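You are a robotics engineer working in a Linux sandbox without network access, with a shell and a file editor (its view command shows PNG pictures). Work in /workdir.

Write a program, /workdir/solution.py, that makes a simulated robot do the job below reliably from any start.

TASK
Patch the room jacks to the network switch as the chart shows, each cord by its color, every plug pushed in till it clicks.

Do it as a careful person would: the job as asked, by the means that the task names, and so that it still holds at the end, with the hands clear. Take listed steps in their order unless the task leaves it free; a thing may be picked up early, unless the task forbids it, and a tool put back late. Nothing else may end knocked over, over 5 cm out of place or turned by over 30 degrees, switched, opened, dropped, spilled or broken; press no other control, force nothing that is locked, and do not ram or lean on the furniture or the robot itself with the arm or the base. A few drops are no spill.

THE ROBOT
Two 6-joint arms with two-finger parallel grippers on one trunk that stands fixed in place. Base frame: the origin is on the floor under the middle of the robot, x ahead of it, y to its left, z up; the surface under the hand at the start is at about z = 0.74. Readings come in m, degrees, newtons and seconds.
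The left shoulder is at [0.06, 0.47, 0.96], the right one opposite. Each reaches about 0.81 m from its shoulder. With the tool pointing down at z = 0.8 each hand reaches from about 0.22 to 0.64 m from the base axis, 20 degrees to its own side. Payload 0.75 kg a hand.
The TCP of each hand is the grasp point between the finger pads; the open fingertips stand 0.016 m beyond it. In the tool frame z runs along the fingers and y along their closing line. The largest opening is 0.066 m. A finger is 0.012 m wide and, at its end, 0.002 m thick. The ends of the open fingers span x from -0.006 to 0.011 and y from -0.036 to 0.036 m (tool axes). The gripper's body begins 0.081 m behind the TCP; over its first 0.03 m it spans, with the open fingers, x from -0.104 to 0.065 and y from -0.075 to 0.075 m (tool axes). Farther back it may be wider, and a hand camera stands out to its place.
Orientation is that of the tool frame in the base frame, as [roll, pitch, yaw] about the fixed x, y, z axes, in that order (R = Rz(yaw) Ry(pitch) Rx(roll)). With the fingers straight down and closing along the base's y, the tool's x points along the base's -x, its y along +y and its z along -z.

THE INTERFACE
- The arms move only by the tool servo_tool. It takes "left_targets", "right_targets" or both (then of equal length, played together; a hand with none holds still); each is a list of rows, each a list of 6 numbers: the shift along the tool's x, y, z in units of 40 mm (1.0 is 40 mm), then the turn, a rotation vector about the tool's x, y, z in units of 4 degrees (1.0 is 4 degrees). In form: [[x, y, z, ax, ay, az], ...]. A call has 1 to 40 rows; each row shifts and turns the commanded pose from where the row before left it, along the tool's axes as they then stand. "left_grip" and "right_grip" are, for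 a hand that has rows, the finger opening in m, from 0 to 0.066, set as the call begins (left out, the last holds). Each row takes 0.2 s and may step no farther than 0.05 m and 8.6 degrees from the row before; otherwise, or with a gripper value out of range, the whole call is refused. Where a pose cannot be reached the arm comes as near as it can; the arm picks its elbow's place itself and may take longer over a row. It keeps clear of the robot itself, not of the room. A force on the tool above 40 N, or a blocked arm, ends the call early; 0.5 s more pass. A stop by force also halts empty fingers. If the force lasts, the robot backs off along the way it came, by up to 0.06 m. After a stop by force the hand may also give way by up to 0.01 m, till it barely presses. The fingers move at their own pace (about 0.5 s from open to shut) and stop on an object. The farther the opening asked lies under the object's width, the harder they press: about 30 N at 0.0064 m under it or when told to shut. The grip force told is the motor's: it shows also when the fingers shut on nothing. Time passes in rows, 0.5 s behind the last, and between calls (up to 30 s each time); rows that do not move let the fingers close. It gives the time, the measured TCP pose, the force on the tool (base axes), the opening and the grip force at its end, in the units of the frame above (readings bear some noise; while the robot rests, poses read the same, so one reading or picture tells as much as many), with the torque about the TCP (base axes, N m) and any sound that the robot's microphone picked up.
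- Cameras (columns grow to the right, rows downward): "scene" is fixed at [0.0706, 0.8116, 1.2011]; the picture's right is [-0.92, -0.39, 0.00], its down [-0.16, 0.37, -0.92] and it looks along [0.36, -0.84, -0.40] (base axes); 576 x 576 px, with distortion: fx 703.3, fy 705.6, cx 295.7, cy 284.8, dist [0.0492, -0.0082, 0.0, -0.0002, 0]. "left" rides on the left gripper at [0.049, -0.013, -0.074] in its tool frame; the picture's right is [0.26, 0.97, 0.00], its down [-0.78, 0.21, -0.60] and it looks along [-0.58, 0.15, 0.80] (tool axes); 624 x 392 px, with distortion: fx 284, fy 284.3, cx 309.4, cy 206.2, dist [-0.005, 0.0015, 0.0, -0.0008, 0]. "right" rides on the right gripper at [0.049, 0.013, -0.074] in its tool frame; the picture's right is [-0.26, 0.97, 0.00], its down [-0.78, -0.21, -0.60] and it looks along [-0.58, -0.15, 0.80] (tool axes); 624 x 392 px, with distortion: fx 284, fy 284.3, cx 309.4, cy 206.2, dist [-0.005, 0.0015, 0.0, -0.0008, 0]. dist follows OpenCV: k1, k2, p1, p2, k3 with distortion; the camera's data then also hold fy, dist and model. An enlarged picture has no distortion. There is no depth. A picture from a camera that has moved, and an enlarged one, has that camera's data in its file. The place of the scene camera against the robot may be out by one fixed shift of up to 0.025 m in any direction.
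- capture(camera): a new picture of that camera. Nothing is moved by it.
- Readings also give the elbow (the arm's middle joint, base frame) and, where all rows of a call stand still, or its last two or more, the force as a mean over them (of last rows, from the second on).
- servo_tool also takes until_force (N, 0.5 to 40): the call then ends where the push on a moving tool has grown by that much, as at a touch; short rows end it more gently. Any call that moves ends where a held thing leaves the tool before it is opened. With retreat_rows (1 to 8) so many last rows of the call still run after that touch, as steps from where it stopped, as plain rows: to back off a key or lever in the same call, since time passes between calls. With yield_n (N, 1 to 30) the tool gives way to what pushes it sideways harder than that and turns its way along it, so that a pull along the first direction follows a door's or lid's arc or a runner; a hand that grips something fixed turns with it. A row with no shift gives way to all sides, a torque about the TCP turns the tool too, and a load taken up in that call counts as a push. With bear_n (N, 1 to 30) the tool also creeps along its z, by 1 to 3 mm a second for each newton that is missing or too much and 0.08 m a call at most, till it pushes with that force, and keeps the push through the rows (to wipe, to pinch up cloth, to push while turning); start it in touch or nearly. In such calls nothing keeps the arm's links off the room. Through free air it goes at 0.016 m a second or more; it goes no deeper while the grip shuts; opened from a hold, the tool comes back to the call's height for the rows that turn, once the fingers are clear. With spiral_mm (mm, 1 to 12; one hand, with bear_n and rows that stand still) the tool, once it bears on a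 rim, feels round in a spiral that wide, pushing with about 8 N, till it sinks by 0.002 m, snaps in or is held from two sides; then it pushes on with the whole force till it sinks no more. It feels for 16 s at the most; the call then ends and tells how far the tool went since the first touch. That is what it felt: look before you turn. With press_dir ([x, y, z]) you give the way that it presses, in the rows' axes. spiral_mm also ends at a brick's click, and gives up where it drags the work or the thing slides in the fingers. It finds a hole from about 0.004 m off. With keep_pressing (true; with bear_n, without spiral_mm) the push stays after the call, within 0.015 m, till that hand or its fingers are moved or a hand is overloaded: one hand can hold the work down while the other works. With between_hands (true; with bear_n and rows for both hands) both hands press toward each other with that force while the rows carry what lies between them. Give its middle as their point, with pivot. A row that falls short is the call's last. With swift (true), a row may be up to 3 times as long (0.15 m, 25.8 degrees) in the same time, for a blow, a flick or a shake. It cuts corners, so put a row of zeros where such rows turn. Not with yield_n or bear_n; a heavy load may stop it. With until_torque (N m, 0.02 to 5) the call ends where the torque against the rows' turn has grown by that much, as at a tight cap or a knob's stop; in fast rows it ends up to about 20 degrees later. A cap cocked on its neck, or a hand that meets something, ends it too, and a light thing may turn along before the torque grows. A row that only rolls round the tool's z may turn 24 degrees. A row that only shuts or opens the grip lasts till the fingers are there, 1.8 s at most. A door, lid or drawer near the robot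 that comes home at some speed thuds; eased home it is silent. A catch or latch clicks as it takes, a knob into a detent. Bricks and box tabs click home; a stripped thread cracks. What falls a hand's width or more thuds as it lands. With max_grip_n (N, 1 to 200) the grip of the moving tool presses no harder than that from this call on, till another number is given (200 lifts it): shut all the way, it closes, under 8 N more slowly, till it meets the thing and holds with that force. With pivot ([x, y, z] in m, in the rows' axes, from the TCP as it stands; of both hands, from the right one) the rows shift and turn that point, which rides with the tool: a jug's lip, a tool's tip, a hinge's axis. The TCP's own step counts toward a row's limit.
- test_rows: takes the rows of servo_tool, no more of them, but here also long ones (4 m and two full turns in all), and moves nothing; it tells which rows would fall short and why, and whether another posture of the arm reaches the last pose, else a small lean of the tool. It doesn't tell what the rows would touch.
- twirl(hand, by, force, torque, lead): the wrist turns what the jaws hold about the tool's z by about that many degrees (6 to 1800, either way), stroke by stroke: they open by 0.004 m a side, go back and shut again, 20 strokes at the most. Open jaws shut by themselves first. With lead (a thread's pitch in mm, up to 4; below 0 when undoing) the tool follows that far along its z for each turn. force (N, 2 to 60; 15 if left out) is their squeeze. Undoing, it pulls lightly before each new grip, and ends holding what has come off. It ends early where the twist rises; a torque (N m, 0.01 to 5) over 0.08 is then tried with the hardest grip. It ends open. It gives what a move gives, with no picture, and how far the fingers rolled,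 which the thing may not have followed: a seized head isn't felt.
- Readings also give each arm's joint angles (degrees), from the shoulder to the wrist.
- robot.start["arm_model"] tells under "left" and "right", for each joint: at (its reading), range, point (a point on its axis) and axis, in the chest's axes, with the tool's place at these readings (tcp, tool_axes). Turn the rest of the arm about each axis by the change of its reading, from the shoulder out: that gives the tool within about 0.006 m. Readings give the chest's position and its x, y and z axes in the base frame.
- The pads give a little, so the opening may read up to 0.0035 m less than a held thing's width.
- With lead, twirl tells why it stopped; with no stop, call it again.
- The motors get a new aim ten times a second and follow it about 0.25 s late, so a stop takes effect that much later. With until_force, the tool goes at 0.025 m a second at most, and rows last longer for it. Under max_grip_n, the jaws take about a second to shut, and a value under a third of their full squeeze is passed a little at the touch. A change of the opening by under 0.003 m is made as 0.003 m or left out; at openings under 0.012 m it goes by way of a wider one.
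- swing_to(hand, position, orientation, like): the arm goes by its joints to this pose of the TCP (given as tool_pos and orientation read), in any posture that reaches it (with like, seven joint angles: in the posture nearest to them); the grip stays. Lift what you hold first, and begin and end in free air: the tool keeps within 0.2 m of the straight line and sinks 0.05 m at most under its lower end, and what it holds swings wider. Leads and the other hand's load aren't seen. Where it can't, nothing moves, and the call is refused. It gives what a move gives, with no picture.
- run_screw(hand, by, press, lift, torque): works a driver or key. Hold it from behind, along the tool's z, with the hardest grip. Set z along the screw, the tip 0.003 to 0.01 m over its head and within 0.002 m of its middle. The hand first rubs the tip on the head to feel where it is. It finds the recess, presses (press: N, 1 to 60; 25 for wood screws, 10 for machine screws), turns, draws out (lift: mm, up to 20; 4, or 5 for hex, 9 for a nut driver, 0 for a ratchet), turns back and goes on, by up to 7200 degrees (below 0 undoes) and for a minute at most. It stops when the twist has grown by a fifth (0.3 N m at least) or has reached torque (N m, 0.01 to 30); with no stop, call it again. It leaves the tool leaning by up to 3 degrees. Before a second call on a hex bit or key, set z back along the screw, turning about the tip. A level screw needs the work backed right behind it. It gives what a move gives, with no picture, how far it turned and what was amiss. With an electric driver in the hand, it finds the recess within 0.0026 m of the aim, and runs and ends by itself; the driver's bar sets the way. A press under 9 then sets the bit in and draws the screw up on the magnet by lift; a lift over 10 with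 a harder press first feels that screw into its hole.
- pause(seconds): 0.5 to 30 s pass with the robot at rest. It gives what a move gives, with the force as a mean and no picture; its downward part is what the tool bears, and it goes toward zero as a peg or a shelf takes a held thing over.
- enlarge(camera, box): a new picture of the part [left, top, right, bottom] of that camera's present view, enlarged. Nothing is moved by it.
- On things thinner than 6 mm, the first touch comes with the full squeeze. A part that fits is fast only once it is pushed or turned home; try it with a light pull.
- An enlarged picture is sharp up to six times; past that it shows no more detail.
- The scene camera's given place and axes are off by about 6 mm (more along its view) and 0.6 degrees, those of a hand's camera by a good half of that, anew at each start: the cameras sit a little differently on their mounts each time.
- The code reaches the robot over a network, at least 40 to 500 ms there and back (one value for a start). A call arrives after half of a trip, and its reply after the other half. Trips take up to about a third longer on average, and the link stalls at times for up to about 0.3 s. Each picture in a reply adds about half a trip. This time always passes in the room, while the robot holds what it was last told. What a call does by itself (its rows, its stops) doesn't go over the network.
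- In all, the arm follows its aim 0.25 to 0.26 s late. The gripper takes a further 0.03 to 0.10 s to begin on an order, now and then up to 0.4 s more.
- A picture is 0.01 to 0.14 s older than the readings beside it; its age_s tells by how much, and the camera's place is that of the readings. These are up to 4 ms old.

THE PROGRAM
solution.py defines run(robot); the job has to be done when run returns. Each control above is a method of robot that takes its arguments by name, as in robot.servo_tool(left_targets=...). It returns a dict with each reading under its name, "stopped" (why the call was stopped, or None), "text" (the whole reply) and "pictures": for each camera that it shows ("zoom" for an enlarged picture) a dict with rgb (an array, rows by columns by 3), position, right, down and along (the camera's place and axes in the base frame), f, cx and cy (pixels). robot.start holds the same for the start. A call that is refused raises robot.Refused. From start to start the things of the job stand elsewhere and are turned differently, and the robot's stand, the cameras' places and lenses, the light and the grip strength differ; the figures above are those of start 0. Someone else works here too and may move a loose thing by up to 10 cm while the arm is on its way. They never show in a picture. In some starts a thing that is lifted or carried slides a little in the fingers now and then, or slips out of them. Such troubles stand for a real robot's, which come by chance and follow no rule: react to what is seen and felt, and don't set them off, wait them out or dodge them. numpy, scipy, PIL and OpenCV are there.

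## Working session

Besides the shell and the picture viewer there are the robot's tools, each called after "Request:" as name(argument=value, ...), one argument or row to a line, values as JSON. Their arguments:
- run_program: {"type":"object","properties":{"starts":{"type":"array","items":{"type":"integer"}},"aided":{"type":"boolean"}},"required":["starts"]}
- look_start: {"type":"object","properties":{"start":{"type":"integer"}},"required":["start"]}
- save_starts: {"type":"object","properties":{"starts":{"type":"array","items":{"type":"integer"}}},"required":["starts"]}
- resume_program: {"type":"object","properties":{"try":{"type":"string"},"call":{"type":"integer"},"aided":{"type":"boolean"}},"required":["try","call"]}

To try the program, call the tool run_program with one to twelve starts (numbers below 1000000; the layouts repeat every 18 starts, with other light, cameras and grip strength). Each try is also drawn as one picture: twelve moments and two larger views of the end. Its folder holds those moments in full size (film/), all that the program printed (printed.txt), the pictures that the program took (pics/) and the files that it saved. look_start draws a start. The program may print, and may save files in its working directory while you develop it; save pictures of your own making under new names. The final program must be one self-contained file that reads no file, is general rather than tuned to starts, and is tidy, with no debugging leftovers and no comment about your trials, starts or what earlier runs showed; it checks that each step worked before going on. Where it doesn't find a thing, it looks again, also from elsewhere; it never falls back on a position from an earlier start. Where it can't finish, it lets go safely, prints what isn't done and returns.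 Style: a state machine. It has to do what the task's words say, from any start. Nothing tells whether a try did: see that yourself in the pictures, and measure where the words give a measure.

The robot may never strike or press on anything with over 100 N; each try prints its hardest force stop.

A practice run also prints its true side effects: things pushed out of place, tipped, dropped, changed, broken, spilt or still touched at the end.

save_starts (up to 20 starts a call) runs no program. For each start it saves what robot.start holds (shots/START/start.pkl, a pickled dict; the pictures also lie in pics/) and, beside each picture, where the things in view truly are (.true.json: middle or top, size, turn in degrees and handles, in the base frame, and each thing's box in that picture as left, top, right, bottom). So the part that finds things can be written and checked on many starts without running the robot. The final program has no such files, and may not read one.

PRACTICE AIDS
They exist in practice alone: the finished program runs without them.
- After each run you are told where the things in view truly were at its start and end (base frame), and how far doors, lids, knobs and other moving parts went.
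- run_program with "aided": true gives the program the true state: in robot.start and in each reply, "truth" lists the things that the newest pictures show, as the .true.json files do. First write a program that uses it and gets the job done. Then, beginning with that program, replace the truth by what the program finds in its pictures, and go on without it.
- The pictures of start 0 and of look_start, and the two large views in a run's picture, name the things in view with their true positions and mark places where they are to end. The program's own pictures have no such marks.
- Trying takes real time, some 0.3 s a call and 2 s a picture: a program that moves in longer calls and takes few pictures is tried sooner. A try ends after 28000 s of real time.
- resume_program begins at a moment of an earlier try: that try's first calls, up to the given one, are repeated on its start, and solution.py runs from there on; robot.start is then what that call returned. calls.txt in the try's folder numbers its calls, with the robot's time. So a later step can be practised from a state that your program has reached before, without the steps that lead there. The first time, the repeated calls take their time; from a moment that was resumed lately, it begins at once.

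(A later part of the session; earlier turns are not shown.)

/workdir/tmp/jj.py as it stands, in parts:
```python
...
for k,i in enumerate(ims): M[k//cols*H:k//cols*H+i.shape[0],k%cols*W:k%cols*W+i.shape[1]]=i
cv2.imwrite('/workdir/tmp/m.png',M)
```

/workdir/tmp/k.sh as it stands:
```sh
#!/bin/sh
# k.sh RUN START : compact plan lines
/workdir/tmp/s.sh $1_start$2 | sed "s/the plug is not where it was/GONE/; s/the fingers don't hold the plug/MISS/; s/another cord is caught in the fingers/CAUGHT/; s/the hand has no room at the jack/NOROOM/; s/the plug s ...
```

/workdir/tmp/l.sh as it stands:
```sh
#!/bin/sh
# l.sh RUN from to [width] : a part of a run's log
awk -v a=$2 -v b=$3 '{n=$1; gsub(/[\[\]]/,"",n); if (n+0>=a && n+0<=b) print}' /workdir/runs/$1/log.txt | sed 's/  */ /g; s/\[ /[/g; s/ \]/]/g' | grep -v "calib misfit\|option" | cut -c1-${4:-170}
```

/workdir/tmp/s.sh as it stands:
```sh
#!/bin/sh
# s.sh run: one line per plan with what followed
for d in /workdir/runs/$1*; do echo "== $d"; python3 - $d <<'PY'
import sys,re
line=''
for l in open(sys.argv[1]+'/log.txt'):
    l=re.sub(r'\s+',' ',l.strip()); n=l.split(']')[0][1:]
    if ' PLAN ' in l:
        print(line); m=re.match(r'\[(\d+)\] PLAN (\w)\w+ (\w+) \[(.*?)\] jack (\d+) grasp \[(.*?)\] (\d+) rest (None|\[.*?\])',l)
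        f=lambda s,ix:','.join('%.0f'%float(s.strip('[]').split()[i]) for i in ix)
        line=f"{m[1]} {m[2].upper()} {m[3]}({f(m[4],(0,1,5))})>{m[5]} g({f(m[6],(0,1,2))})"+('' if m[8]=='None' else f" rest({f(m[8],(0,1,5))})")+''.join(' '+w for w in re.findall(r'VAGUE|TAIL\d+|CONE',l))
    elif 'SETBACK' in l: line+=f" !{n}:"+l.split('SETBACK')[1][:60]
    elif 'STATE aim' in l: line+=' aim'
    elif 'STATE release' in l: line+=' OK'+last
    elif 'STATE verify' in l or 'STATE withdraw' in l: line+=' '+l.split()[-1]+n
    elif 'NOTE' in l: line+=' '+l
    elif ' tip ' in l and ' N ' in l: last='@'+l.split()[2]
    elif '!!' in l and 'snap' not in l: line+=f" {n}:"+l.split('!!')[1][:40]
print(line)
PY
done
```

```bash
cd /workdir; sed -i 's/s\/no plug that can be taken was seen\/NONE\//s\/no plug that can be taken was seen\/NONE\/g/' tmp/k.sh; for s in 54 57 60 61; do tmp/k.sh 031 $s | sed 's/\( ![0-9]*: choose NONE\)\{2,\}/ NONE+/g' | cut -c1-2300; done
```

```text
== /workdir/runs/031_start54||58 L g(-32,-94,61)>7 g(-22,-18,0) OK@16|94 L g(-23,-50,16)>3 g(16,-38,0) !106: take MISS|116 L g(-13,-20,25)>3 g(-8,-32,0) OK@12|153 L r(-59,88,-53)>1 g(0,-18,0) !167: carry NOROOM|181 L r(-91,182,-45)>1 g(-8,-25,0) OK@12|216 L r(-55,64,-23)>8 g(0,-38,0) OK@12|260 R b(-164,-58,114)>6 g(0,-32,0) (-115,0,90)|287 L b(-142,-5,115)>6 g(0,0,180) (-100,20,90) CONE|323 L b(-113,19,100)>6 g(0,-11,-159) (-160,120,100) TAIL43|372 L b(-170,119,126)>6 g(13,18,180) (-100,160,101)|411 L b(-119,148,109)>6 g(0,-25,0) OK@16|462 L y(-174,20,-82)>5 g(0,0,0) (-115,-20,-82) VAGUE TAIL48|493 L y(-113,-29,-83)>5 g(0,-25,0) OK@12|538 L y(-237,-37,-104)>10 g(-13,-18,0) (-160,-180,-78)|569 R y(-154,-178,-79)>10 g(0,-25,0) OK@12|608 L b(-237,-60,-176)>0 g(25,0,180) (-205,60,-176) CONE|635 L b(-203,64,163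)>0 g(0,0,180) (-145,220,113) CONE|637 L b(-204,65,164)>0 g(-25,0,180) (-190,120,88) CONE|666 L b(-236,66,159)>0 g(25,0,180) (-115,160,109) CONE|668 L b(-236,69,158)>0 g(0,0,-177) (-130,160,108) TAIL48|694 L b(-141,145,115)>0 g(25,0,180) (-115,200,90) CONE|718 L b(-121,184,100)>0 g(0,-16,15) (-145,180,100) TAIL41 !720: peek GONE|727 L b(-120,184,100)>0 g(0,-15,-165) (-145,180,100) TAIL43 !729: peek GONE|736 L b(-120,186,100)>0 g(0,-15,12) (-145,180,100) TAIL57 !738: peek GONE|745 L b(-121,184,100)>0 g(-40,0,180) (-160,180,75) CONE|747 L b(-123,186,101)>0 g(25,0,180) (-115,240,101) CONE|771 L b(-110,230,96)>0 g(0,-11,15) (-130,220,96) TAIL41 !773: peek GONE|780 L b(-109,231,96)>0 g(0,-10,-165) (-130,220,96) TAIL43 !782: peek GONE|789 L b(-109,230,96)>0 g(0,-10,12) (-130,220,96) TAIL56 !791: peek GONE|798 L b(-109,230,96)>0 g(16,-6,17) (-130,220,96) TAIL41 !800: peek GONE|807 L b(-110,230,96)>0 g(-5,9,15) (-130,220,71) TAIL43|834 L b(-144,215,102)>0 g(0,0,9) (-160,180,102) TAIL48 846: FSTOP !846: take MISS|857 L b(-144,215,102)>0 g(25,0,180) (-100,200,102) CONE|882 L b(-99,189,97)>0 g(8,2,22) (-130,160,97) TAIL43 !884: peek GONE|891 L b(-99,188,97)>0 g(0,-22,27) (-130,160,72) TAIL39 !893: peek GONE|900 L b(-99,188,97)>0 g(-5,-3,14) (-115,160,72) TAIL41 !902: peek GONE|909 L b(-99,189,97)>0 g(-17,-26,-170) (-115,160,97) TAIL43 !911: peek GONE|918 L b(-98,187,97)>0 g(-8,2,-163) (-130,160,72) TAIL39 !920: peek GONE|927 L b(-99,189,97)>0 g(0,-22,15) (-130,160,97) T
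== /workdir/runs/031_start57||55 L r(-52,82,-54)>1 g(0,-25,0) OK@12|97 L r(-101,59,-52)>8 g(0,-38,0) 121: FSTOP |138 L g(-77,-8,92)>7 g(-8,-18,0) 162: FSTOP |176 L g(-122,-9,88)>3 g(0,-18,0) OK@12|222 L y(-145,20,-93)>5 g(0,-25,0) OK@16|273 L y(-214,33,-89)>10 g(0,-32,0) (-145,-240,-64)|311 R y(-140,-238,-74)>10 g(0,-32,0) OK@12|355 L b(-242,37,147)>6 g(28,-25,0) 372: REACH !372: carry CUT|388 L b(-215,9,149)>6 g(28,-25,0) !402: carry BADHOLD 403: REACH !404: lay_back CUT 406: ['left hand out of reach, approached as !406: recover the left arm's move was cut short 408: ['left hand out of reach, approached as !408: recover the left arm's move was cut short|415 L b(-205,31,140)>6 g(0,18,180) (-190,80,90)|417 L b(-207,31,140)>6 g(0,0,180) (-190,80,90) CONE !429: take MISS|440 L b(-216,41,141)>6 g(-13,18,180) (-100,180,116)|469 L b(-93,171,82)>6 g(-16,-38,0) !480: take MISS|490 L b(-93,171,82)>6 g(-16,-25,0) !501: take MISS|513 L b(-94,171,82)>6 g(0,0,0) (-130,140,82) CONE|539 L b(-143,140,82)>6 g(0,0,10) (-175,100,82) TAIL48 !552: take MISS|564 L b(-121,144,82)>6 g(0,0,12) (-160,120,82) TAIL120|593 L b(-158,115,83)>6 g(25,0,180) (-145,180,83) CONE|620 L b(-140,158,86)>6 g(25,0,180) (-160,180,86) CONE|647 L b(-151,164,92)>6 g(0,0,0) (-175,140,92) TAIL49|673 L b(-170,141,95)>6 g(0,0,4) (-190,100,95) TAIL48|700 L b(-195,96,98)>6 g(-25,0,180) (-190,160,98) CONE|727 L b(-184,152,100)>6 g(0,0,0) (-205,120,100) CONE|753 L b(-210,112,102)>6 g(25,0,180) (-175,100,102) CONE|755 L b(-213,113,107)>6 g(0,0,3) (-175,100,82) TAIL48|783 L b(-178,102,92)>6 g(36,-18,0) !796: take MISS|810 L b(-78,-94,-30)>6 g(0,-41,-7) (-115,-120,-56) TAIL33 !824: lay_down CAUGHT 825: FSTOP |870 L b(-208,96,107)>6 g(0,0,-177) (-115,40,57) TAIL48|907 L b(-122,62,58)>6 g(0,-8,11) (-100,40,58) TAIL54 !921: take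 MISS 922: FSTOP |941 L b(-155,80,80)>6 g(0,0,9) (-115,40,56) VAGUE TAIL96 951: REACH !951: approach CUT|971 L b(-145,92,81)>6 g(25,0,180) (-115,40,81) CONE !985: take MISS|1010 L b(-147,108,82)>6 g(0,0,3) (-115,40,57) TAIL72|1046 L b(-129,79,61)>6 g(0,-32,0)|1049 R b(-128,84,60)>6 g(1,-29,35) (-115,40,60) TAIL107|1084 L b(-136,47,60)>6 g(25,0,180) (-100,40,60) CONE|1116 L b(-100,50,49)>6 g(0,-10,12) (-115,160,49) TAIL42|1172 L b(-129,158,79)>6 g(0,0,3) (-145,180,79) TAIL48|1211 L b(-143,172,88)
== /workdir/runs/031_start60||50 L g(-54,-43,83)>7 g(-8,-18,0) OK@16|87 L g(-93,-28,68)>3 g(0,-25,0) OK@16|136 L r(-73,57,-114)>1 g(0,0,0) (-115,120,-114)|174 L r(-97,92,-114)>1 g(8,-25,0) OK@16|220 L r(-88,38,-76)>8 g(0,-25,0) OK@12|263 L y(-162,12,-84)>5 g(-8,-25,0) OK@12|310 L y(-228,-27,-104)>10 g(-26,-18,0) (-145,-200,-79) !324: take MISS|344 L y(-228,-26,-104)>10 g(-24,0,0) (-130,-140,-79) CONE 356: REACH |380 R y(-124,-139,-70)>10 g(0,-18,0) OK@12|423 R b(-240,-50,134)>6 g(0,-25,0) (-130,-60,84) VAGUE TAIL48 !434: take ONTOP|452 L b(-238,-51,133)>6 g(1,-20,-177) (-115,80,83) VAGUE TAIL60|500 L b(-69,51,28)>6 g(0,-12,1) (-115,60,52) TAIL50 !514: take MISS|547 L b(-49,28,16)>6 g(-1,20,2) (-115,-80,66) TAIL156|595 L b(-114,-109,34)>6 g(0,1,2) (-130,-80,59) TAIL60|642 R b(-116,-99,34)>6 g(0,0,7) (-145,-60,84) TAIL61|688 L b(-108,-81,43)>6 g(0,0,-12) (-130,-60,68) TAIL84 !700: take MISS|731 R b(-104,-82,41)>6 g(0,-9,-4) (-145,-60,91) TAIL83 !743: take MISS|773 L b(-104,-82,41)>6 g(0,-9,-7) (-130,-60,66) TAIL83 !785: take MISS|815 R b(-104,-82,41)>6 g(0,-9,-16) (-145,-60,91) TAIL93 !828: lift MISS|859 L b(-93,-105,26)>6 g(0,0,-1) (-130,-60,76) TAIL72 !872: lift MISS|882 L b(-116,-111,30)>6 g(0,0,-7) (-145,-60,80) TAIL72 !894: take MISS|903 R b(-115,-111,30)>6 g(0,0,-1) (-145,-60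,80) TAIL72 !906: peek GONE|938 L b(-124,-108,26)>6 g(0,-13,8) (-130,-60,51) TAIL54 !950: take MISS|960 R b(-116,-110,30)>6 g(16,-1,-3) (-145,-60,80) TAIL60 !963: peek GONE|995 R b(-124,-108,26)>6 g(0,-13,8) (-130,-60,51) TAIL54 !1009: lift MISS|1044 R b(-126,-116,22)>6 g(25,0,0) (-115,-180,22) CONE|1090 R b(-114,-186,10)>6 g(0,-7,-1) (-130,-60,60) TAIL47|1137 L b(-120,-70,40)>6 g(-25,0,0) (-145,40,65) CONE|1139 L b(-120,-71,40)>6 g(3,12,-10) (-130,60,65) TAIL83 !1152: lift MISS|1183 R b(-120,-71,40)>6 g(16,-8,-3) (-130,-40,65) TAIL83 !1185: peek GONE|1213 R b(-129,-79,39)>6 g(16,-11,2) (-145,-60,64) TAIL67 1226: FSTOP |1260 R b(-135,-63,49)>6 g(25,0,0) (-115,-180,24) CONE|
== /workdir/runs/031_start61||50 R g(-52,-179,67)>7 g(0,-18,0) (-100,-120,67)|86 L g(-80,-154,51)>7 g(0,-18,0) OK@12|121 L r(-45,85,-121)>1 g(13,18,180) (-115,200,-121)|147 L r(-85,109,-121)>1 g(8,-18,0) !161: carry NOROOM|177 L r(-147,43,-126)>1 g(0,-18,0) OK@16|240 L g(-113,0,97)>3 g(0,-25,0) OK@16|307 L y(-38,-23,-89)>5 g(15,0,0) (-130,40,-89) CONE|347 L y(-99,-25,-126)>5 g(0,-25,0)|350 L r(-18,136,-14)>8 g(8,-18,0)|352 L r(2,145,1)>8 g(0,-32,0)|354 L y(-103,-24,-132)>5 g(16,-32,0) OK@12|393 L b(-130,6,96)>6 g(0,-25,0) OK@12|433 L y(-148,-3,-84)>10 g(0,-32,0)|435 L y(-148,-3,-100)>10 g(0,-33,-26) (-160,-80,-100) TAIL42 447: FSTOP |464 L y(-152,-57,-84)>10 g(0,0,-66) (-145,-120,-84) TAIL74 !477: take MISS|491 L b(-156,51,77)>0 g(8,-18,0) OK@12|529 L y(-168,-61,-104)>10 g(0,0,-56) (-145,-80,-104) TAIL79 !542: take MISS|555 L y(-155,-54,-89)>10 g(0,0,-30) (-130,-100,-89) TAIL60|583 L y(-93,-74,-47)>10 g(0,0,-80) (-115,-180,-47) TAIL75|609 L y(-104,-157,-52)>10 g(25,0,0) (-115,-180,-2) CONE|635 L y(-130,-182,-56)>10 g(0,0,-43) (-115,-240,-56) TAIL47|661 R y(-122,-179,-57)>10 g(0,0,133) (-115,-240,-57)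 TAIL47|695 L y(-93,-226,-59)>10 g(0,12,-8) (-130,-240,-59) TAIL49 !707: take MISS|719 R y(-106,-218,-56)>10 g(25,0,0) (-160,-220,-106) CONE|753 R y(-140,-196,-68)>10 g(0,0,145) (-130,-240,-68) TAIL47|787 L y(-126,-211,-64)>10 g(0,0,-39) (-115,-260,-64) TAIL46|813 L y(-115,-201,-59)>10 g(0,0,-51) (-130,-240,-59) TAIL46|839 R y(-126,-198,-62)>10 g(0,0,125) (-130,-240,-62) TAIL64 !842: peek GONE|857 R y(-127,-202,-63)>10 g(12,16,-37) (-130,-240,-63) TAIL47 870: FSTOP |891 L y(-133,-197,-72)>10 g(0,0,0) (-115,-240,-47) CONE|916 L y(-79,-194,-54)>10 g(0,0,-15) (-115,-240,-54) TAIL48 !928: take MISS|940 R y(-85,-189,-51)>10 g(0,-21,-16) (-115,-240,-51) TAIL36 !952: take ONTOP|969 L y(-71,-178,-46)>10 g(25,0,0) (-130,-240,-46) CONE|995 L y(-122,-179,-63)>10 g(0,-10,-51) (-130,-240,-63) TAIL37|1021 R y(-108,-184,-64)>10 g(0,0,0) (-130,-240,-64) CONE|1054 R y(-127,-200,-75)>10 g(16,-25,0) OK@12 NONE+|
```

```bash
cd /workdir; cat > tmp/tt.py <<'E'
import sys,cv2,glob,numpy as np
# tt.py run cols start:call,call : top views nearest to the calls
run=sys.argv[1]; cols=int(sys.argv[2]); ims=[]
for a in sys.argv[3:]:
    s,ns=a.split(':'); fs=sorted(glob.glob(f'/workdir/runs/{run}_start{s}/t*_top.png')); num=lambda f:int(f.split('/')[-1][1:5])
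    for n in ns.split(','):
        f=min(fs,key=lambda f:abs(num(f)-int(n))); im=cv2.imread(f)[:,40:-40].copy(); cv2.putText(im,f'{s}:{num(f)}',(3,14),0,0.45,(255,255,255),1); ims.append(np.pad(im,((1,1),(1,1),(0,0)),constant_values=200))
H,W=ims[0].shape[:2]; rows=(len(ims)+cols-1)//cols; M=np.zeros((rows*H,cols*W,3),np.uint8)
for k,i in enumerate(ims): M[k//cols*H:k//cols*H+H,k%cols*W:k%cols*W+W]=i
cv2.imwrite('/workdir/tmp/m.png',M)
E
python3 tmp/tt.py 031 4 52:45,194,291,330,360,411,452,500,518,553,663,724
```

```text
(no output)
```

View /workdir/tmp/m.png

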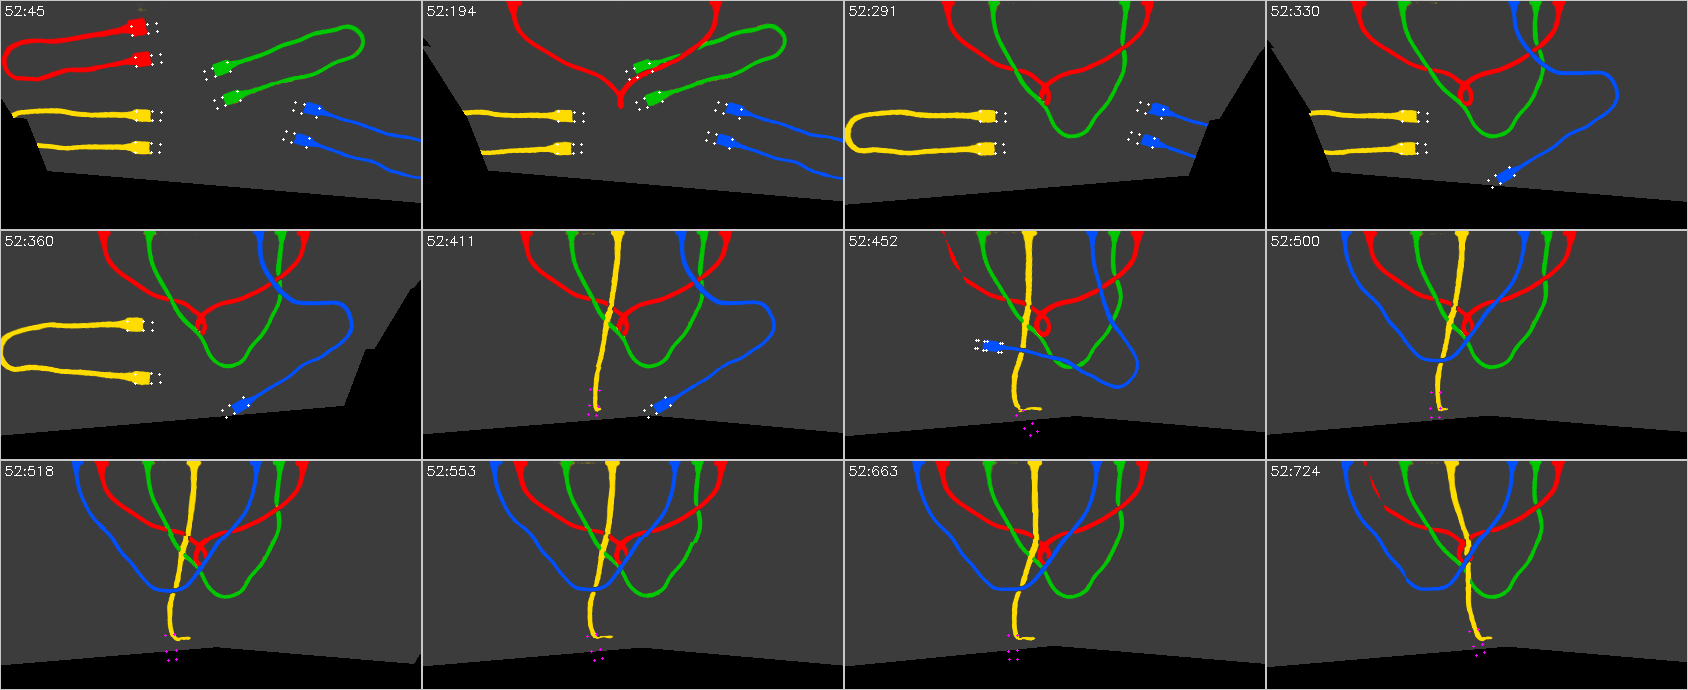

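```bash
cd /workdir; cat > tmp/r.py <<'E'
import sys,re
# r.py RUN start colour from to : survey sightings (x,y,z above lying, roll,pitch,yaw)
out=[];last=None
for l in open(f'/workdir/runs/{sys.argv[1]}_start{sys.argv[2]}/log.txt'):
    m=re.match(r'\[(\d+)\]\s+plug (\w+) \[(.*?)\] (\S+) (\S+)',l)
    if m and m[2]==sys.argv[3] and int(sys.argv[4])<=int(m[1])<=int(sys.argv[5]):
        v=[float(x) for x in m[3].split()]; s,r=float(m[4]),float(m[5])
        if r>.45 and s>.5 and r+s>1.2: out.append(f"{m[1]}:({v[0]:.0f},{v[1]:.0f},{v[2]+43.6:.0f}) r{v[3]:.0f} p{v[4]:.0f} h{v[5]:.0f} q{s:.1f}")
print(' | '.join(out))
E
python3 tmp/r.py 031 54 blue 0 900; echo; python3 tmp/r.py 031 57 blue 0 800; echo; python3 tmp/r.py 031 60 blue 0 900; echo; python3 tmp/r.py 031 61 yellow 0 1100; echo; python3 tmp/r.py 031 50 red 0 1000; for x in "50 49 64" "51 87 102" "51 180 195" "54 153 167" "61 147 161"; do set -- $x; tmp/l.sh 031_start$1 $2 $3 | grep "PLAN\|sight plug\|held" | cut -c1-90 | sed 's/0\.[0-9]\{6,\}//' | tr '\n' ' '; echo; done
```

```text
53:(-163,-60,1) r0 p-0 h114 q0.9 | 57:(-206,-84,2) r-1 p0 h111 q0.9 | 153:(-194,-56,1) r-1 p4 h111 q0.9 | 283:(-142,-6,3) r-0 p11 h115 q0.8 | 287:(-207,-69,2) r2 p-3 h130 q0.9 | 309:(-114,18,4) r92 p11 h100 q0.8 | 314:(-229,-71,3) r89 p1 h148 q1.0 | 350:(-170,118,-3) r2 p15 h126 q0.7 | 359:(-239,-62,2) r2 p10 h-179 q0.9 | 393:(-119,147,3) r0 p24 h108 q0.9 | 401:(-244,-60,2) r2 p9 h-168 q0.9 | 608:(-237,-60,8) r68 p-2 h-176 q0.8 | 633:(-203,64,-0) r1 p5 h163 q0.9 | 666:(-236,66,1) r178 p0 h159 q0.9 | 690:(-141,145,10) r132 p13 h115 q0.8 | 714:(-121,184,4) r-179 p16 h100 q0.9 | 723:(-120,184,4) r-180 p15 h100 q0.9 | 732:(-120,186,3) r-179 p15 h100 q0.9 | 741:(-121,184,4) r-179 p16 h100 q0.9 | 767:(-110,230,3) r138 p11 h96 q1.0 | 776:(-109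,231,2) r138 p10 h96 q1.0 | 785:(-109,230,2) r138 p10 h96 q1.0 | 794:(-109,230,3) r138 p11 h96 q1.0 | 803:(-110,230,3) r138 p10 h96 q0.9 | 832:(-144,215,1) r150 p5 h102 q0.9 | 878:(-99,189,5) r-180 p22 h97 q0.9 | 887:(-99,188,3) r180 p22 h97 q0.9 | 896:(-99,188,5) r-180 p22 h97 q0.9

46:(-183,-38,4) r-0 p5 h130 q0.8 | 54:(-215,-57,2) r-0 p0 h124 q0.9 | 212:(-239,21,2) r1 p6 h149 q0.8 | 263:(-241,23,-0) r2 p7 h149 q0.8 | 302:(-241,23,2) r-5 p2 h150 q0.8 | 346:(-242,37,1) r-1 p6 h147 q0.8 | 355:(-264,22,2) r0 p-1 h145 q0.8 | 387:(-215,9,4) r-0 p8 h149 q1.0 | 388:(-250,20,3) r0 p-3 h140 q0.9 | 413:(-205,30,2) r-1 p5 h140 q0.9 | 439:(-216,40,3) r0 p3 h141 q0.9 | 440:(-254,27,-2) r1 p2 h142 q0.9 | 461:(-93,171,3) r-41 p15 h82 q0.9 | 469:(-262,39,-3) r-2 p1 h142 q0.7 | 535:(-143,140,3) r90 p5 h82 q0.9 | 539:(-267,31,5) r-160 p-2 h145 q0.7 | 558:(-121,144,0) r90 p6 h82 q0.8 | 588:(-158,115,6) r60 p2 h83 q0.9 | 617:(-140,158,5) r89 p3 h86 q0.9 | 643:(-151,164,3) r89 p2 h92 q0.9 | 647:(-265,39,7) r19 p-7 h143 q0.7 | 670:(-170,141,-4) r78 p1 h95 q0.7 | 673:(-268,31,4) r91 p-2 h144 q0.8 | 696:(-196,96,6) r-122 p2 h98 q0.9 | 724:(-184,152,6) r-49 p2 h100 q0.8 | 727:(-261,45,-3) r-1 p2 h139 q0.8 | 752:(-268,36,3) r-169 p-3 h143 q0.7 | 753:(-210,112,-4) r79 p24 h102 q0.7 | 779:(-178,102,5) r63 p1 h92 q0.9

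45:(-177,-106,2) r-0 p4 h121 q0.9 | 49:(-207,-109,1) r-1 p2 h116 q0.9 | 85:(-179,-96,2) r-1 p3 h116 q0.9 | 473:(-70,52,5) r88 p12 h28 q0.8 | 498:(-72,47,11) r-90 p10 h28 q0.8 | 520:(-49,28,-1) r81 p5 h16 q0.9 | 571:(-114,-109,10) r85 p-1 h34 q0.9 | 595:(-109,-108,-8) r84 p3 h34 q0.9 | 619:(-117,-99,4) r84 p4 h34 q1.0 | 665:(-108,-81,5) r92 p5 h43 q0.9 | 708:(-104,-82,-3) r-178 p9 h41 q0.8 | 834:(-93,-105,-11) r176 p-4 h26 q0.5 | 879:(-124,-108,14) r70 p13 h26 q0.9 | 882:(-116,-111,-6) r163 p-1 h30 q0.8

43:(-37,-24,3) r1 p-0 h-89 q0.9 | 44:(-84,-24,3) r1 p-1 h-89 q0.9 | 74:(-38,-24,7) r0 p-0 h-89 q0.9 | 330:(-99,-25,-3) r-3 p12 h-126 q0.9 | 336:(-152,9,14) r-26 p26 h-141 q0.9 | 391:(-155,3,-5) r175 p17 h-105 q0.7 | 431:(-148,-3,11) r21 p45 h-84 q0.7 | 462:(-152,-57,4) r90 p-1 h-84 q0.9 | 489:(-161,-68,3) r90 p-0 h-96 q0.8 | 527:(-168,-61,4) r90 p1 h-104 q0.8 | 548:(0,26,44) r-178 p-4 h1 q0.8 | 553:(-155,-54,4) r90 p-3 h-89 q0.9 | 576:(-1,26,44) r3 p-4 h1 q0.8 | 579:(3,26,44) r-176 p-16 h1 q0.7 | 581:(-93,-74,7) r66 p4 h-47 q0.9 | 607:(-104,-157,10) r90 p1 h-52 q0.9 | 633:(-130,-182,7) r90 p1 h-56 q0.9 | 659:(-122,-179,6) r91 p0 h-57 q0.9 | 684:(-93,-225,-27) r99 p-12 h-59 q0.7 | 713:(-6,26,53) r-4 p-12 h4 q0.7 | 717:(-106,-218,2) r90 p-1 h-56 q0.9 | 744:(-140,-195,4) r85 p-1 h-68 q0.9 | 778:(-126,-212,5) r85 p-1 h-64 q0.9 | 811:(-115,-201,5) r91 p0 h-59 q0.9 | 837:(-126,-198,5) r90 p0 h-62 q0.9 | 848:(-127,-202,6) r89 p-1 h-63 q0.9 | 882:(-132,-197,8) r52 p12 h-72 q0.8 | 912:(-79,-194,-27) r82 p0 h-54 q0.7 | 938:(-85,-189,-7) r73 p21 h-51 q0.7 | 958:(-71,-178,5) r88 p4 h-46 q1.0 | 993:(-122,-179,6) r70 p10 h-63 q0.9 | 1019:(-108,-184,7) r55 p14 h-64 q0.9 | 1045:(-127,-200,7) r45 p13 h-75 q0.9

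36:(-66,61,2) r0 p-2 h-74 q0.9 | 43:(-112,55,-1) r2 p0 h-75 q0.8 | 72:(-99,16,-12) r-171 p24 h-44 q0.8 | 75:(-103,16,-1) r2 p0 h-51 q0.8 | 80:(-103,16,-1) r2 p0 h-50 q0.8 | 87:(-105,14,5) r5 p2 h-50 q0.7 | 90:(-103,15,1) r2 p-1 h-51 q0.8 | 116:(-102,14,-2) r1 p-2 h-51 q0.8 | 121:(-103,15,-0) r1 p1 h-50 q0.8 | 128:(-103,16,-1) r-0 p2 h-50 q0.7 | 131:(-104,15,2) r2 p2 h-50 q0.8 | 132:(-122,-7,3) r1 p7 h-80 q0.9 | 315:(-105,38,3) r0 p-3 h-83 q0.7 | 338:(-126,26,-0) r1 p5 h-104 q0.9 | 367:(-146,99,19) r5 p-8 h-89 q0.9 | 374:(-146,100,20) r5 p-8 h-89 q0.9 | 383:(-146,99,17) r6 p-9 h-89 q0.9 | 410:(-97,136,4) r2 p-2 h-74 q0.9 | 411:(-128,131,2) r1 p-0 h-97 q0.9 | 470:(-39,65,4) r5 p0 h-56 q0.9 | 516:(-2,143,48) r-90 p-0 h-1 q0.7 | 520:(-145,-77,2) r-18 p-1 h-100 q0.7 | 562:(-9,135,60) r69 p-41 h-34 q0.6 | 651:(-149,-86,3) r3 p-6 h-104 q0.8 | 701:(-149,-86,-2) r-26 p1 h-107 q0.7 | 740:(-120,-89,3) r50 p9 h-92 q0.8 | 777:(-114,-86,2) r54 p12 h-87 q0.8 | 811:(4,146,43) r-4 p-18 h-9 q0.6 | 814:(-130,-95,4) r32 p5 h-92 q0.9 | 845:(3,148,40) r-1 p8 h7 q0.7 | 884:(-101,-88,6) r54 p15 h-85 q0.8 | 953:(-128,-107,6) r33 p1 h-93 q0.9
[49] PLAN left red [-67.1 59.6 -43.6 0. 0. -74.4] jack 1 grasp [-0. -18. 0.] 22 rest None  [52] sight plug [-1.6 3.3 1.6 2.4 -0.5 0.8] 0.9 1.0  [55] sight plug [1.1 -0.2 -1.7 -4.1 -0. -0.3] 0.86 0.97  [57] sight plug [-2.7 0. 1.1 8.5 12.6 4.] 0.68 0.99  [59] sight plug [-0.2 0.1 0.4 0.7 3.3 0.3] 0.61 0.99  [64] held [2.7 0.1 2.5 1.1 -15.5 -0.4] 0.84  
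[87] PLAN right green [-43.2 -100.3 -43.6 0. 0. 93.6] jack 7 grasp [-16. -18. 0.] 20 rest  [90] sight plug [1.1 -2.4 1.1 -1. -2.3 0.] 0.94 1.0  [93] sight plug [-1.5 0.8 -0.4 0.7 1. -0.6] 0.93 0.99  [95] sight plug [-2.4 0.8 0.2 -6.2 10.8 -5.3] 0.7 0.99  [97] sight plug [1.3 0.1 -0.4 -2.1 2.8 -1.6] 0.66 0.98  [102] held [1.8 0.1 3.4 -1.1 -15.3 0.1] 0.88  
[180] PLAN right red [-133.6 -77.2 -43.6 0. 0. -72.1] jack 8 grasp [-0. -18. 0.] 22 rest N [183] sight plug [0.9 -2.2 2.7 -0.3 -1.3 0.3] 0.86 0.98  [186] sight plug [0.3 0.4 -3.4 1.8 0.5 -0.1] 0.81 0.94 None [188] sight plug [-2.3 -0. 0.5 -5.4 11.7 -2.9] 0.83 0.95  [190] sight plug [1.6 -0.3 -1.1 -0.6 2.5 -0.8] 0.67 0.96  [195] held [-0.5 -0.3 3.4 -0.8 -14.4 -1.1] 0.8  
[153] PLAN left red [-59.4 88.5 -43.6 0. 0. -53.4] jack 1 grasp [-0. -18. 0.] 22 rest None [155] sight plug [-1.5 0.2 2.6 -1.3 -1.4 0.3] 0.9 0.96  [158] sight plug [-1.8 -0. -0.4 0.5 0.2 0.1] 0.84 0.97  [160] sight plug [0.4 0.1 -3.1 2. 11.1 1.8] 0.73 0.97  [162] sight plug [-0. 0. -0.1 1.5 2.2 0.9] 0.73 0.96  [167] held [2.8 -0.1 1.2 -0.2 -14.2 -1.3] 0.81  
[147] PLAN left red [-85.3 108.6 -43.6 0. 0. -120.6] jack 1 grasp [8. -18. 0.] 20 rest Non [149] sight plug [-0.7 1.6 -2. -1.7 1.5 0.7] 0.84 0.99  [152] sight plug [-0.8 -0.7 1. -0.2 -3.2 -0.6] 0.88 0.98  [154] sight plug [-3.8 -0.5 2.5 6.1 11.1 2.3] 0.67 0.99  [156] sight plug [2.6 0.5 -2.1 -1.5 3.7 1.8] 0.6 0.98  [161] held [-1.1 0.2 1.7 -0.4 -14.1 0.2] 0.86  
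```

```bash
cd /workdir; python3 tmp/tt.py 031 4 54:58,260,411,608,666,857 57:55,355,469,700 60:50,423,452,500,642 61:50,177,240,307,433
```

```text
(no output)
```

View /workdir/tmp/m.png

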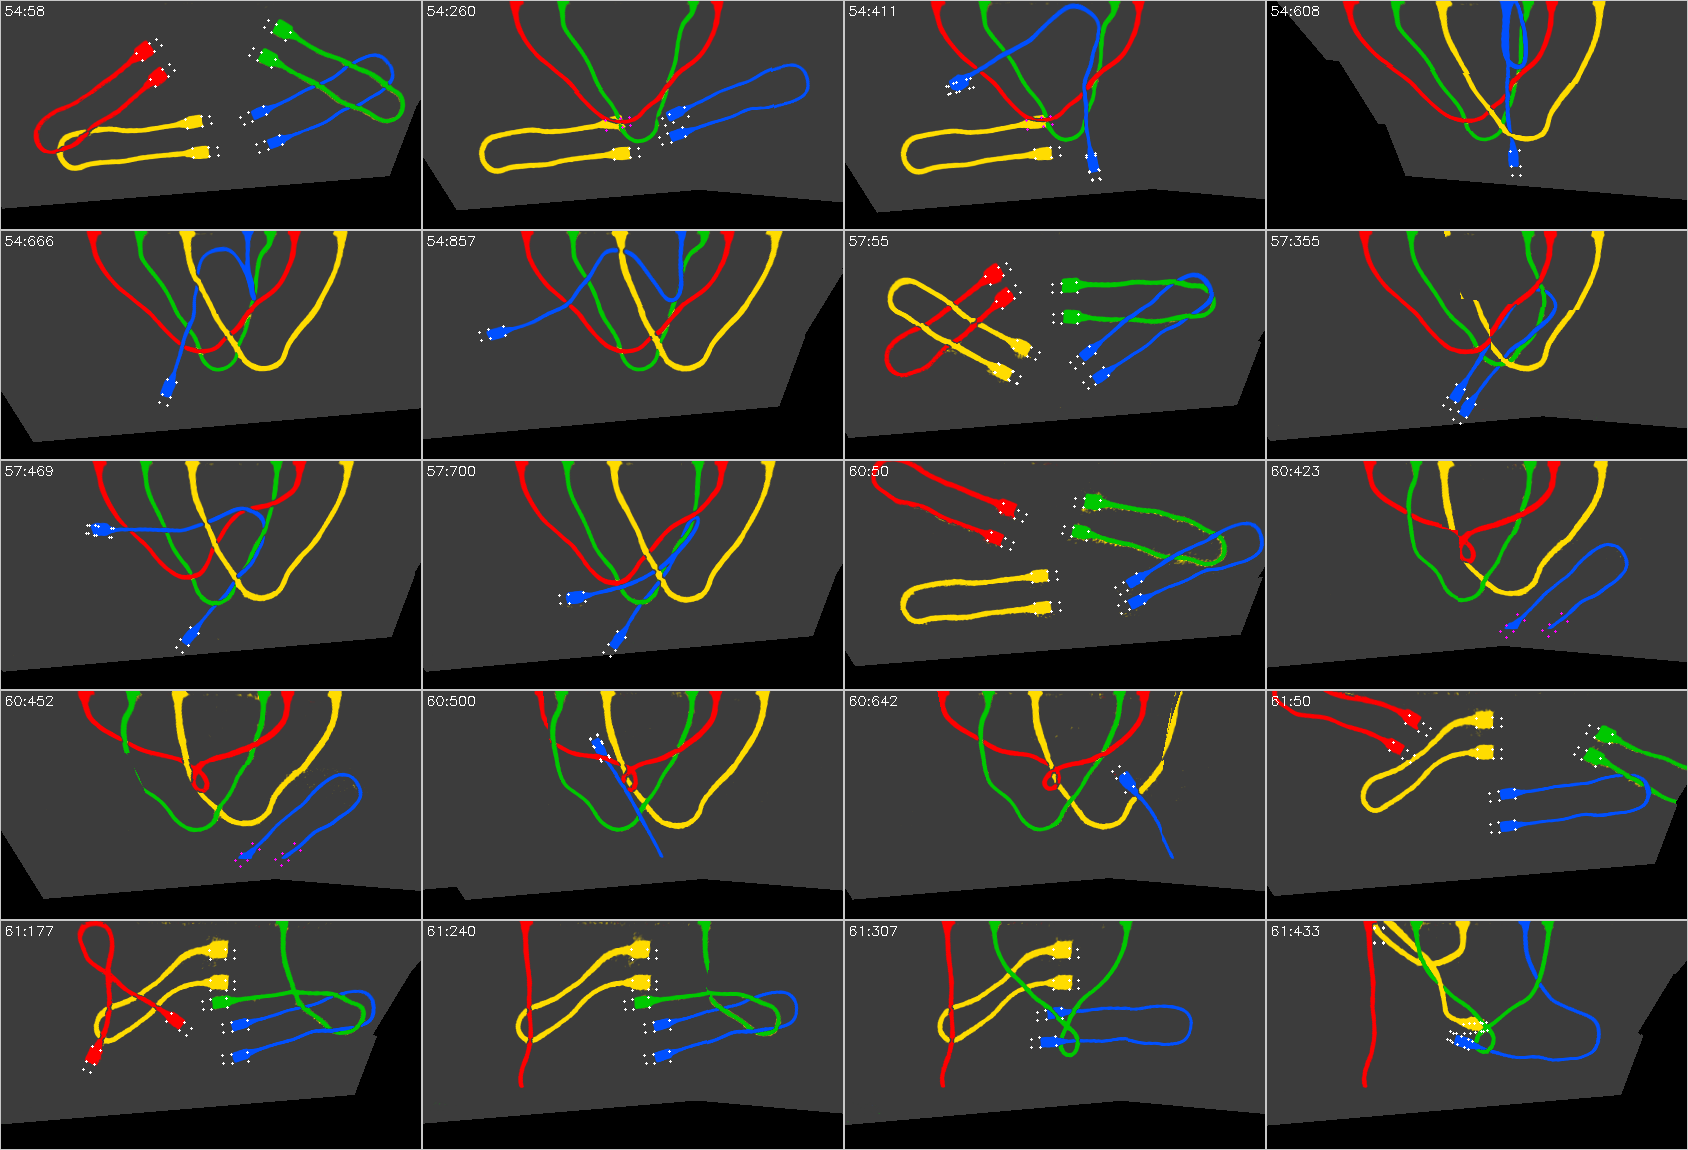

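```bash
cd /workdir; ls; wc -l src/*; cat build.sh; cat src/10_geometry.py
```

```text
build.sh
dev
old
pics
runs
shots
solution.py
src
start0
tmp
   161 src/10_geometry.py
   788 src/20_view.py
   270 src/30_arm.py
   421 src/40_plan.py
   602 src/50_job.py
  2242 total
#!/bin/sh
# build.sh [footer]: with a footer a logging build, without one the final program
cd /workdir; cat dev/header.py src/*.py > dev/main.py
if [ -n "$1" ]; then cat dev/main.py $1 > solution.py; else cat src/*.py | grep -v '#D$' > solution.py; fi
import copy
import itertools
from collections import namedtuple

import cv2
import numpy as np
from scipy.ndimage import gaussian_filter1d
from scipy.spatial.transform import Rotation

MM = 0.001
DEG = np.pi / 180
TABLE_Z = 0.74
COLOURS = ("blue", "red", "green", "yellow")

# Panel frame: origin on the front faces, midway along the row of jacks; x into the jacks, z up.
ROOM_JACKS = 175 * MM - 30 * MM * np.arange(6)
SWITCH_JACKS = -55 * MM - 30 * MM * np.arange(5)
JACK_Y = np.concatenate([ROOM_JACKS, SWITCH_JACKS])
JACK_HALF = np.array([6.5, 4.53]) * MM
JACK_Z = TABLE_Z + 50 * MM
ALL_JACKS = range(len(JACK_Y))
BOX_BOTTOM, BOX_TOP, BOX_DEPTH, BOX_MARGIN = -30.3 * MM, 39.5 * MM, 75 * MM, 23 * MM
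PLATE = np.array([[-10 * MM, -210 * MM, TABLE_Z - JACK_Z], [85 * MM, 210 * MM, BOX_BOTTOM]])
SEATED_DEPTH = 11.8 * MM

# Plug frame: origin where the nose meets the boot; x toward the tip, z toward the contacts.
NOSE = np.array([[0, -6.02, -4.23], [13.17, 6.02, 4.23]]) * MM
BOOT = np.array([[-23.8, -7.0, -6.38], [0, 7.0, 6.38]]) * MM
CONE = np.array([[-36.4, -4.2, -4.2], [-23.8, 4.2, 4.2]]) * MM
CONE_RADII, CORD_RADIUS = np.array([2.87, 4.76]) * MM, 2.3 * MM
NOSE_ROUNDING, BOOT_ROUNDING = 0.54 * MM, 1.96 * MM
CONTACT_X, CONTACT_Y = np.array([8.92, 12.76]) * MM, np.linspace(-3.54, 3.54, 8) * MM

PLUG_BODY = np.array([[CONE[0, 0], *BOOT[0, 1:]], [NOSE[1, 0], *BOOT[1, 1:]]])
LYING_Z = TABLE_Z + BOOT[1, 2]
CORD_LENGTH, CORD_SPAN = 0.485, 0.31

# A finger in tool axes, y counted outward from its pad.
TIP_FRONT = np.array([0, -0.1, 16]) * MM
TIP_BACK = np.array([9.6, -0.1, 16]) * MM
BETWEEN_TIPS = (TIP_FRONT + TIP_BACK) / 2 * [1, 0, 1]
FINGER_RIDGE = np.array([-16, 4.4, -30]) * MM
FINGER_ROOT = np.array([-20, 6, -48]) * MM
FINGER_PARTS = (
    np.array([[0, -0.1, 16], [9.8, -0.1, 16], [10.2, 2.5, 16], [0, 2.5, 16], [-16, 4.4, -30],
              [20, 5.4, -30], [21, 24, -28], [-16, 24, -28]]) * MM,
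    np.array([[-16, 4.4, -30], [20, 5.4, -30], [21, 33, -24], [-16, 33, -24], [-20, 6, -62],
              [20, 8.4, -62], [20, 52, -62], [-20, 52, -62], [20, 46, -34], [-20, 46, -34]]) * MM,
)


# ---------------------------------------------------------------- frames

def frame(position=(0, 0, 0), roll=0.0, pitch=0.0, yaw=0.0):
    """A 4 x 4 pose from a position and fixed-axis angles in degrees."""
    pose = np.eye(4)
    pose[:3, :3] = Rotation.from_euler("xyz", [roll, pitch, yaw], degrees=True).as_matrix()
    pose[:3, 3] = position
    return pose


def from_vector(vector):
    pose = np.eye(4)
    pose[:3, :3] = Rotation.from_rotvec(vector[3:]).as_matrix()
    pose[:3, 3] = vector[:3]
    return pose


def to_vector(pose):
    return np.concatenate([pose[:3, 3], Rotation.from_matrix(pose[:3, :3]).as_rotvec()])


def inverse(pose):
    result = np.eye(4)
    result[:3, :3] = pose[:3, :3].T
    result[:3, 3] = -pose[:3, :3].T @ pose[:3, 3]
    return result


def apply(pose, points):
    return np.asarray(points) @ pose[:3, :3].T + pose[:3, 3]


def shifted(pose, shift):
    result = pose.copy()
    result[:3, 3] += shift
    return result


def unit(vectors):
    return vectors / (np.linalg.norm(vectors, axis=-1, keepdims=True) + 1e-12)


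def heading(pose):
    return np.arctan2(pose[1, 0], pose[0, 0]) / DEG


def roll_of(pose):
    return np.arctan2(pose[2, 1], pose[2, 2]) / DEG


def pitch_of(pose):
    return -np.arcsin(np.clip(pose[2, 0], -1, 1)) / DEG


def wrap(degrees):
    return (degrees + 180) % 360 - 180


def ramp(values, low, high):
    return np.clip((values - low) / (high - low), 0, 1)


def grid(*axes):
    return np.stack(np.meshgrid(*axes, indexing="ij"), -1).reshape(-1, len(axes))


def corners(box):
    return grid(*np.asarray(box).T)


def slopes(function, place):
    """The function's derivatives by each coordinate of the place, one a row."""
    here = function(place)
    return np.array([(function(place + 1e-5 * axis) - here) / 1e-5 for axis in np.eye(len(place))])


def spread(shift_mm, turn_degrees):
    """Standard deviations of a pose: three shifts, then three turns."""
    return np.concatenate([np.ones(3) * shift_mm * MM, np.ones(3) * turn_degrees * DEG])


def behind_box(eye, points, box):
    """Which points the box hides from the eye."""
    sight = points - eye + 1e-12
    near, far = (box[0] - eye) / sight, (box[1] - eye) / sight
    enter, leave = np.minimum(near, far).max(-1), np.maximum(near, far).min(-1)
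    return (enter < leave) & (enter < 0.997) & (leave > 0)


def distance_to_box(points, box):
    """Each point's distance from the box; below 0 inside of it."""
    beyond = abs(points - box.mean(0)) - (box[1] - box[0]) / 2
    return np.linalg.norm(np.maximum(beyond, 0), axis=-1) + np.minimum(beyond.max(-1), 0)


def distance(first, second):
    return np.linalg.norm(first[:3, 3] - second[:3, 3])


def camera_pose(picture):
    u, _, v = np.linalg.svd(np.column_stack([picture["right"], picture["down"], picture["along"]]))
    pose = np.eye(4)
    pose[:3, :3], pose[:3, 3] = u @ v, picture["position"]
    return pose


def finger_points(points, side, opening):
    return (points + [0, opening / 2, 0]) * [1, side, 1]
```

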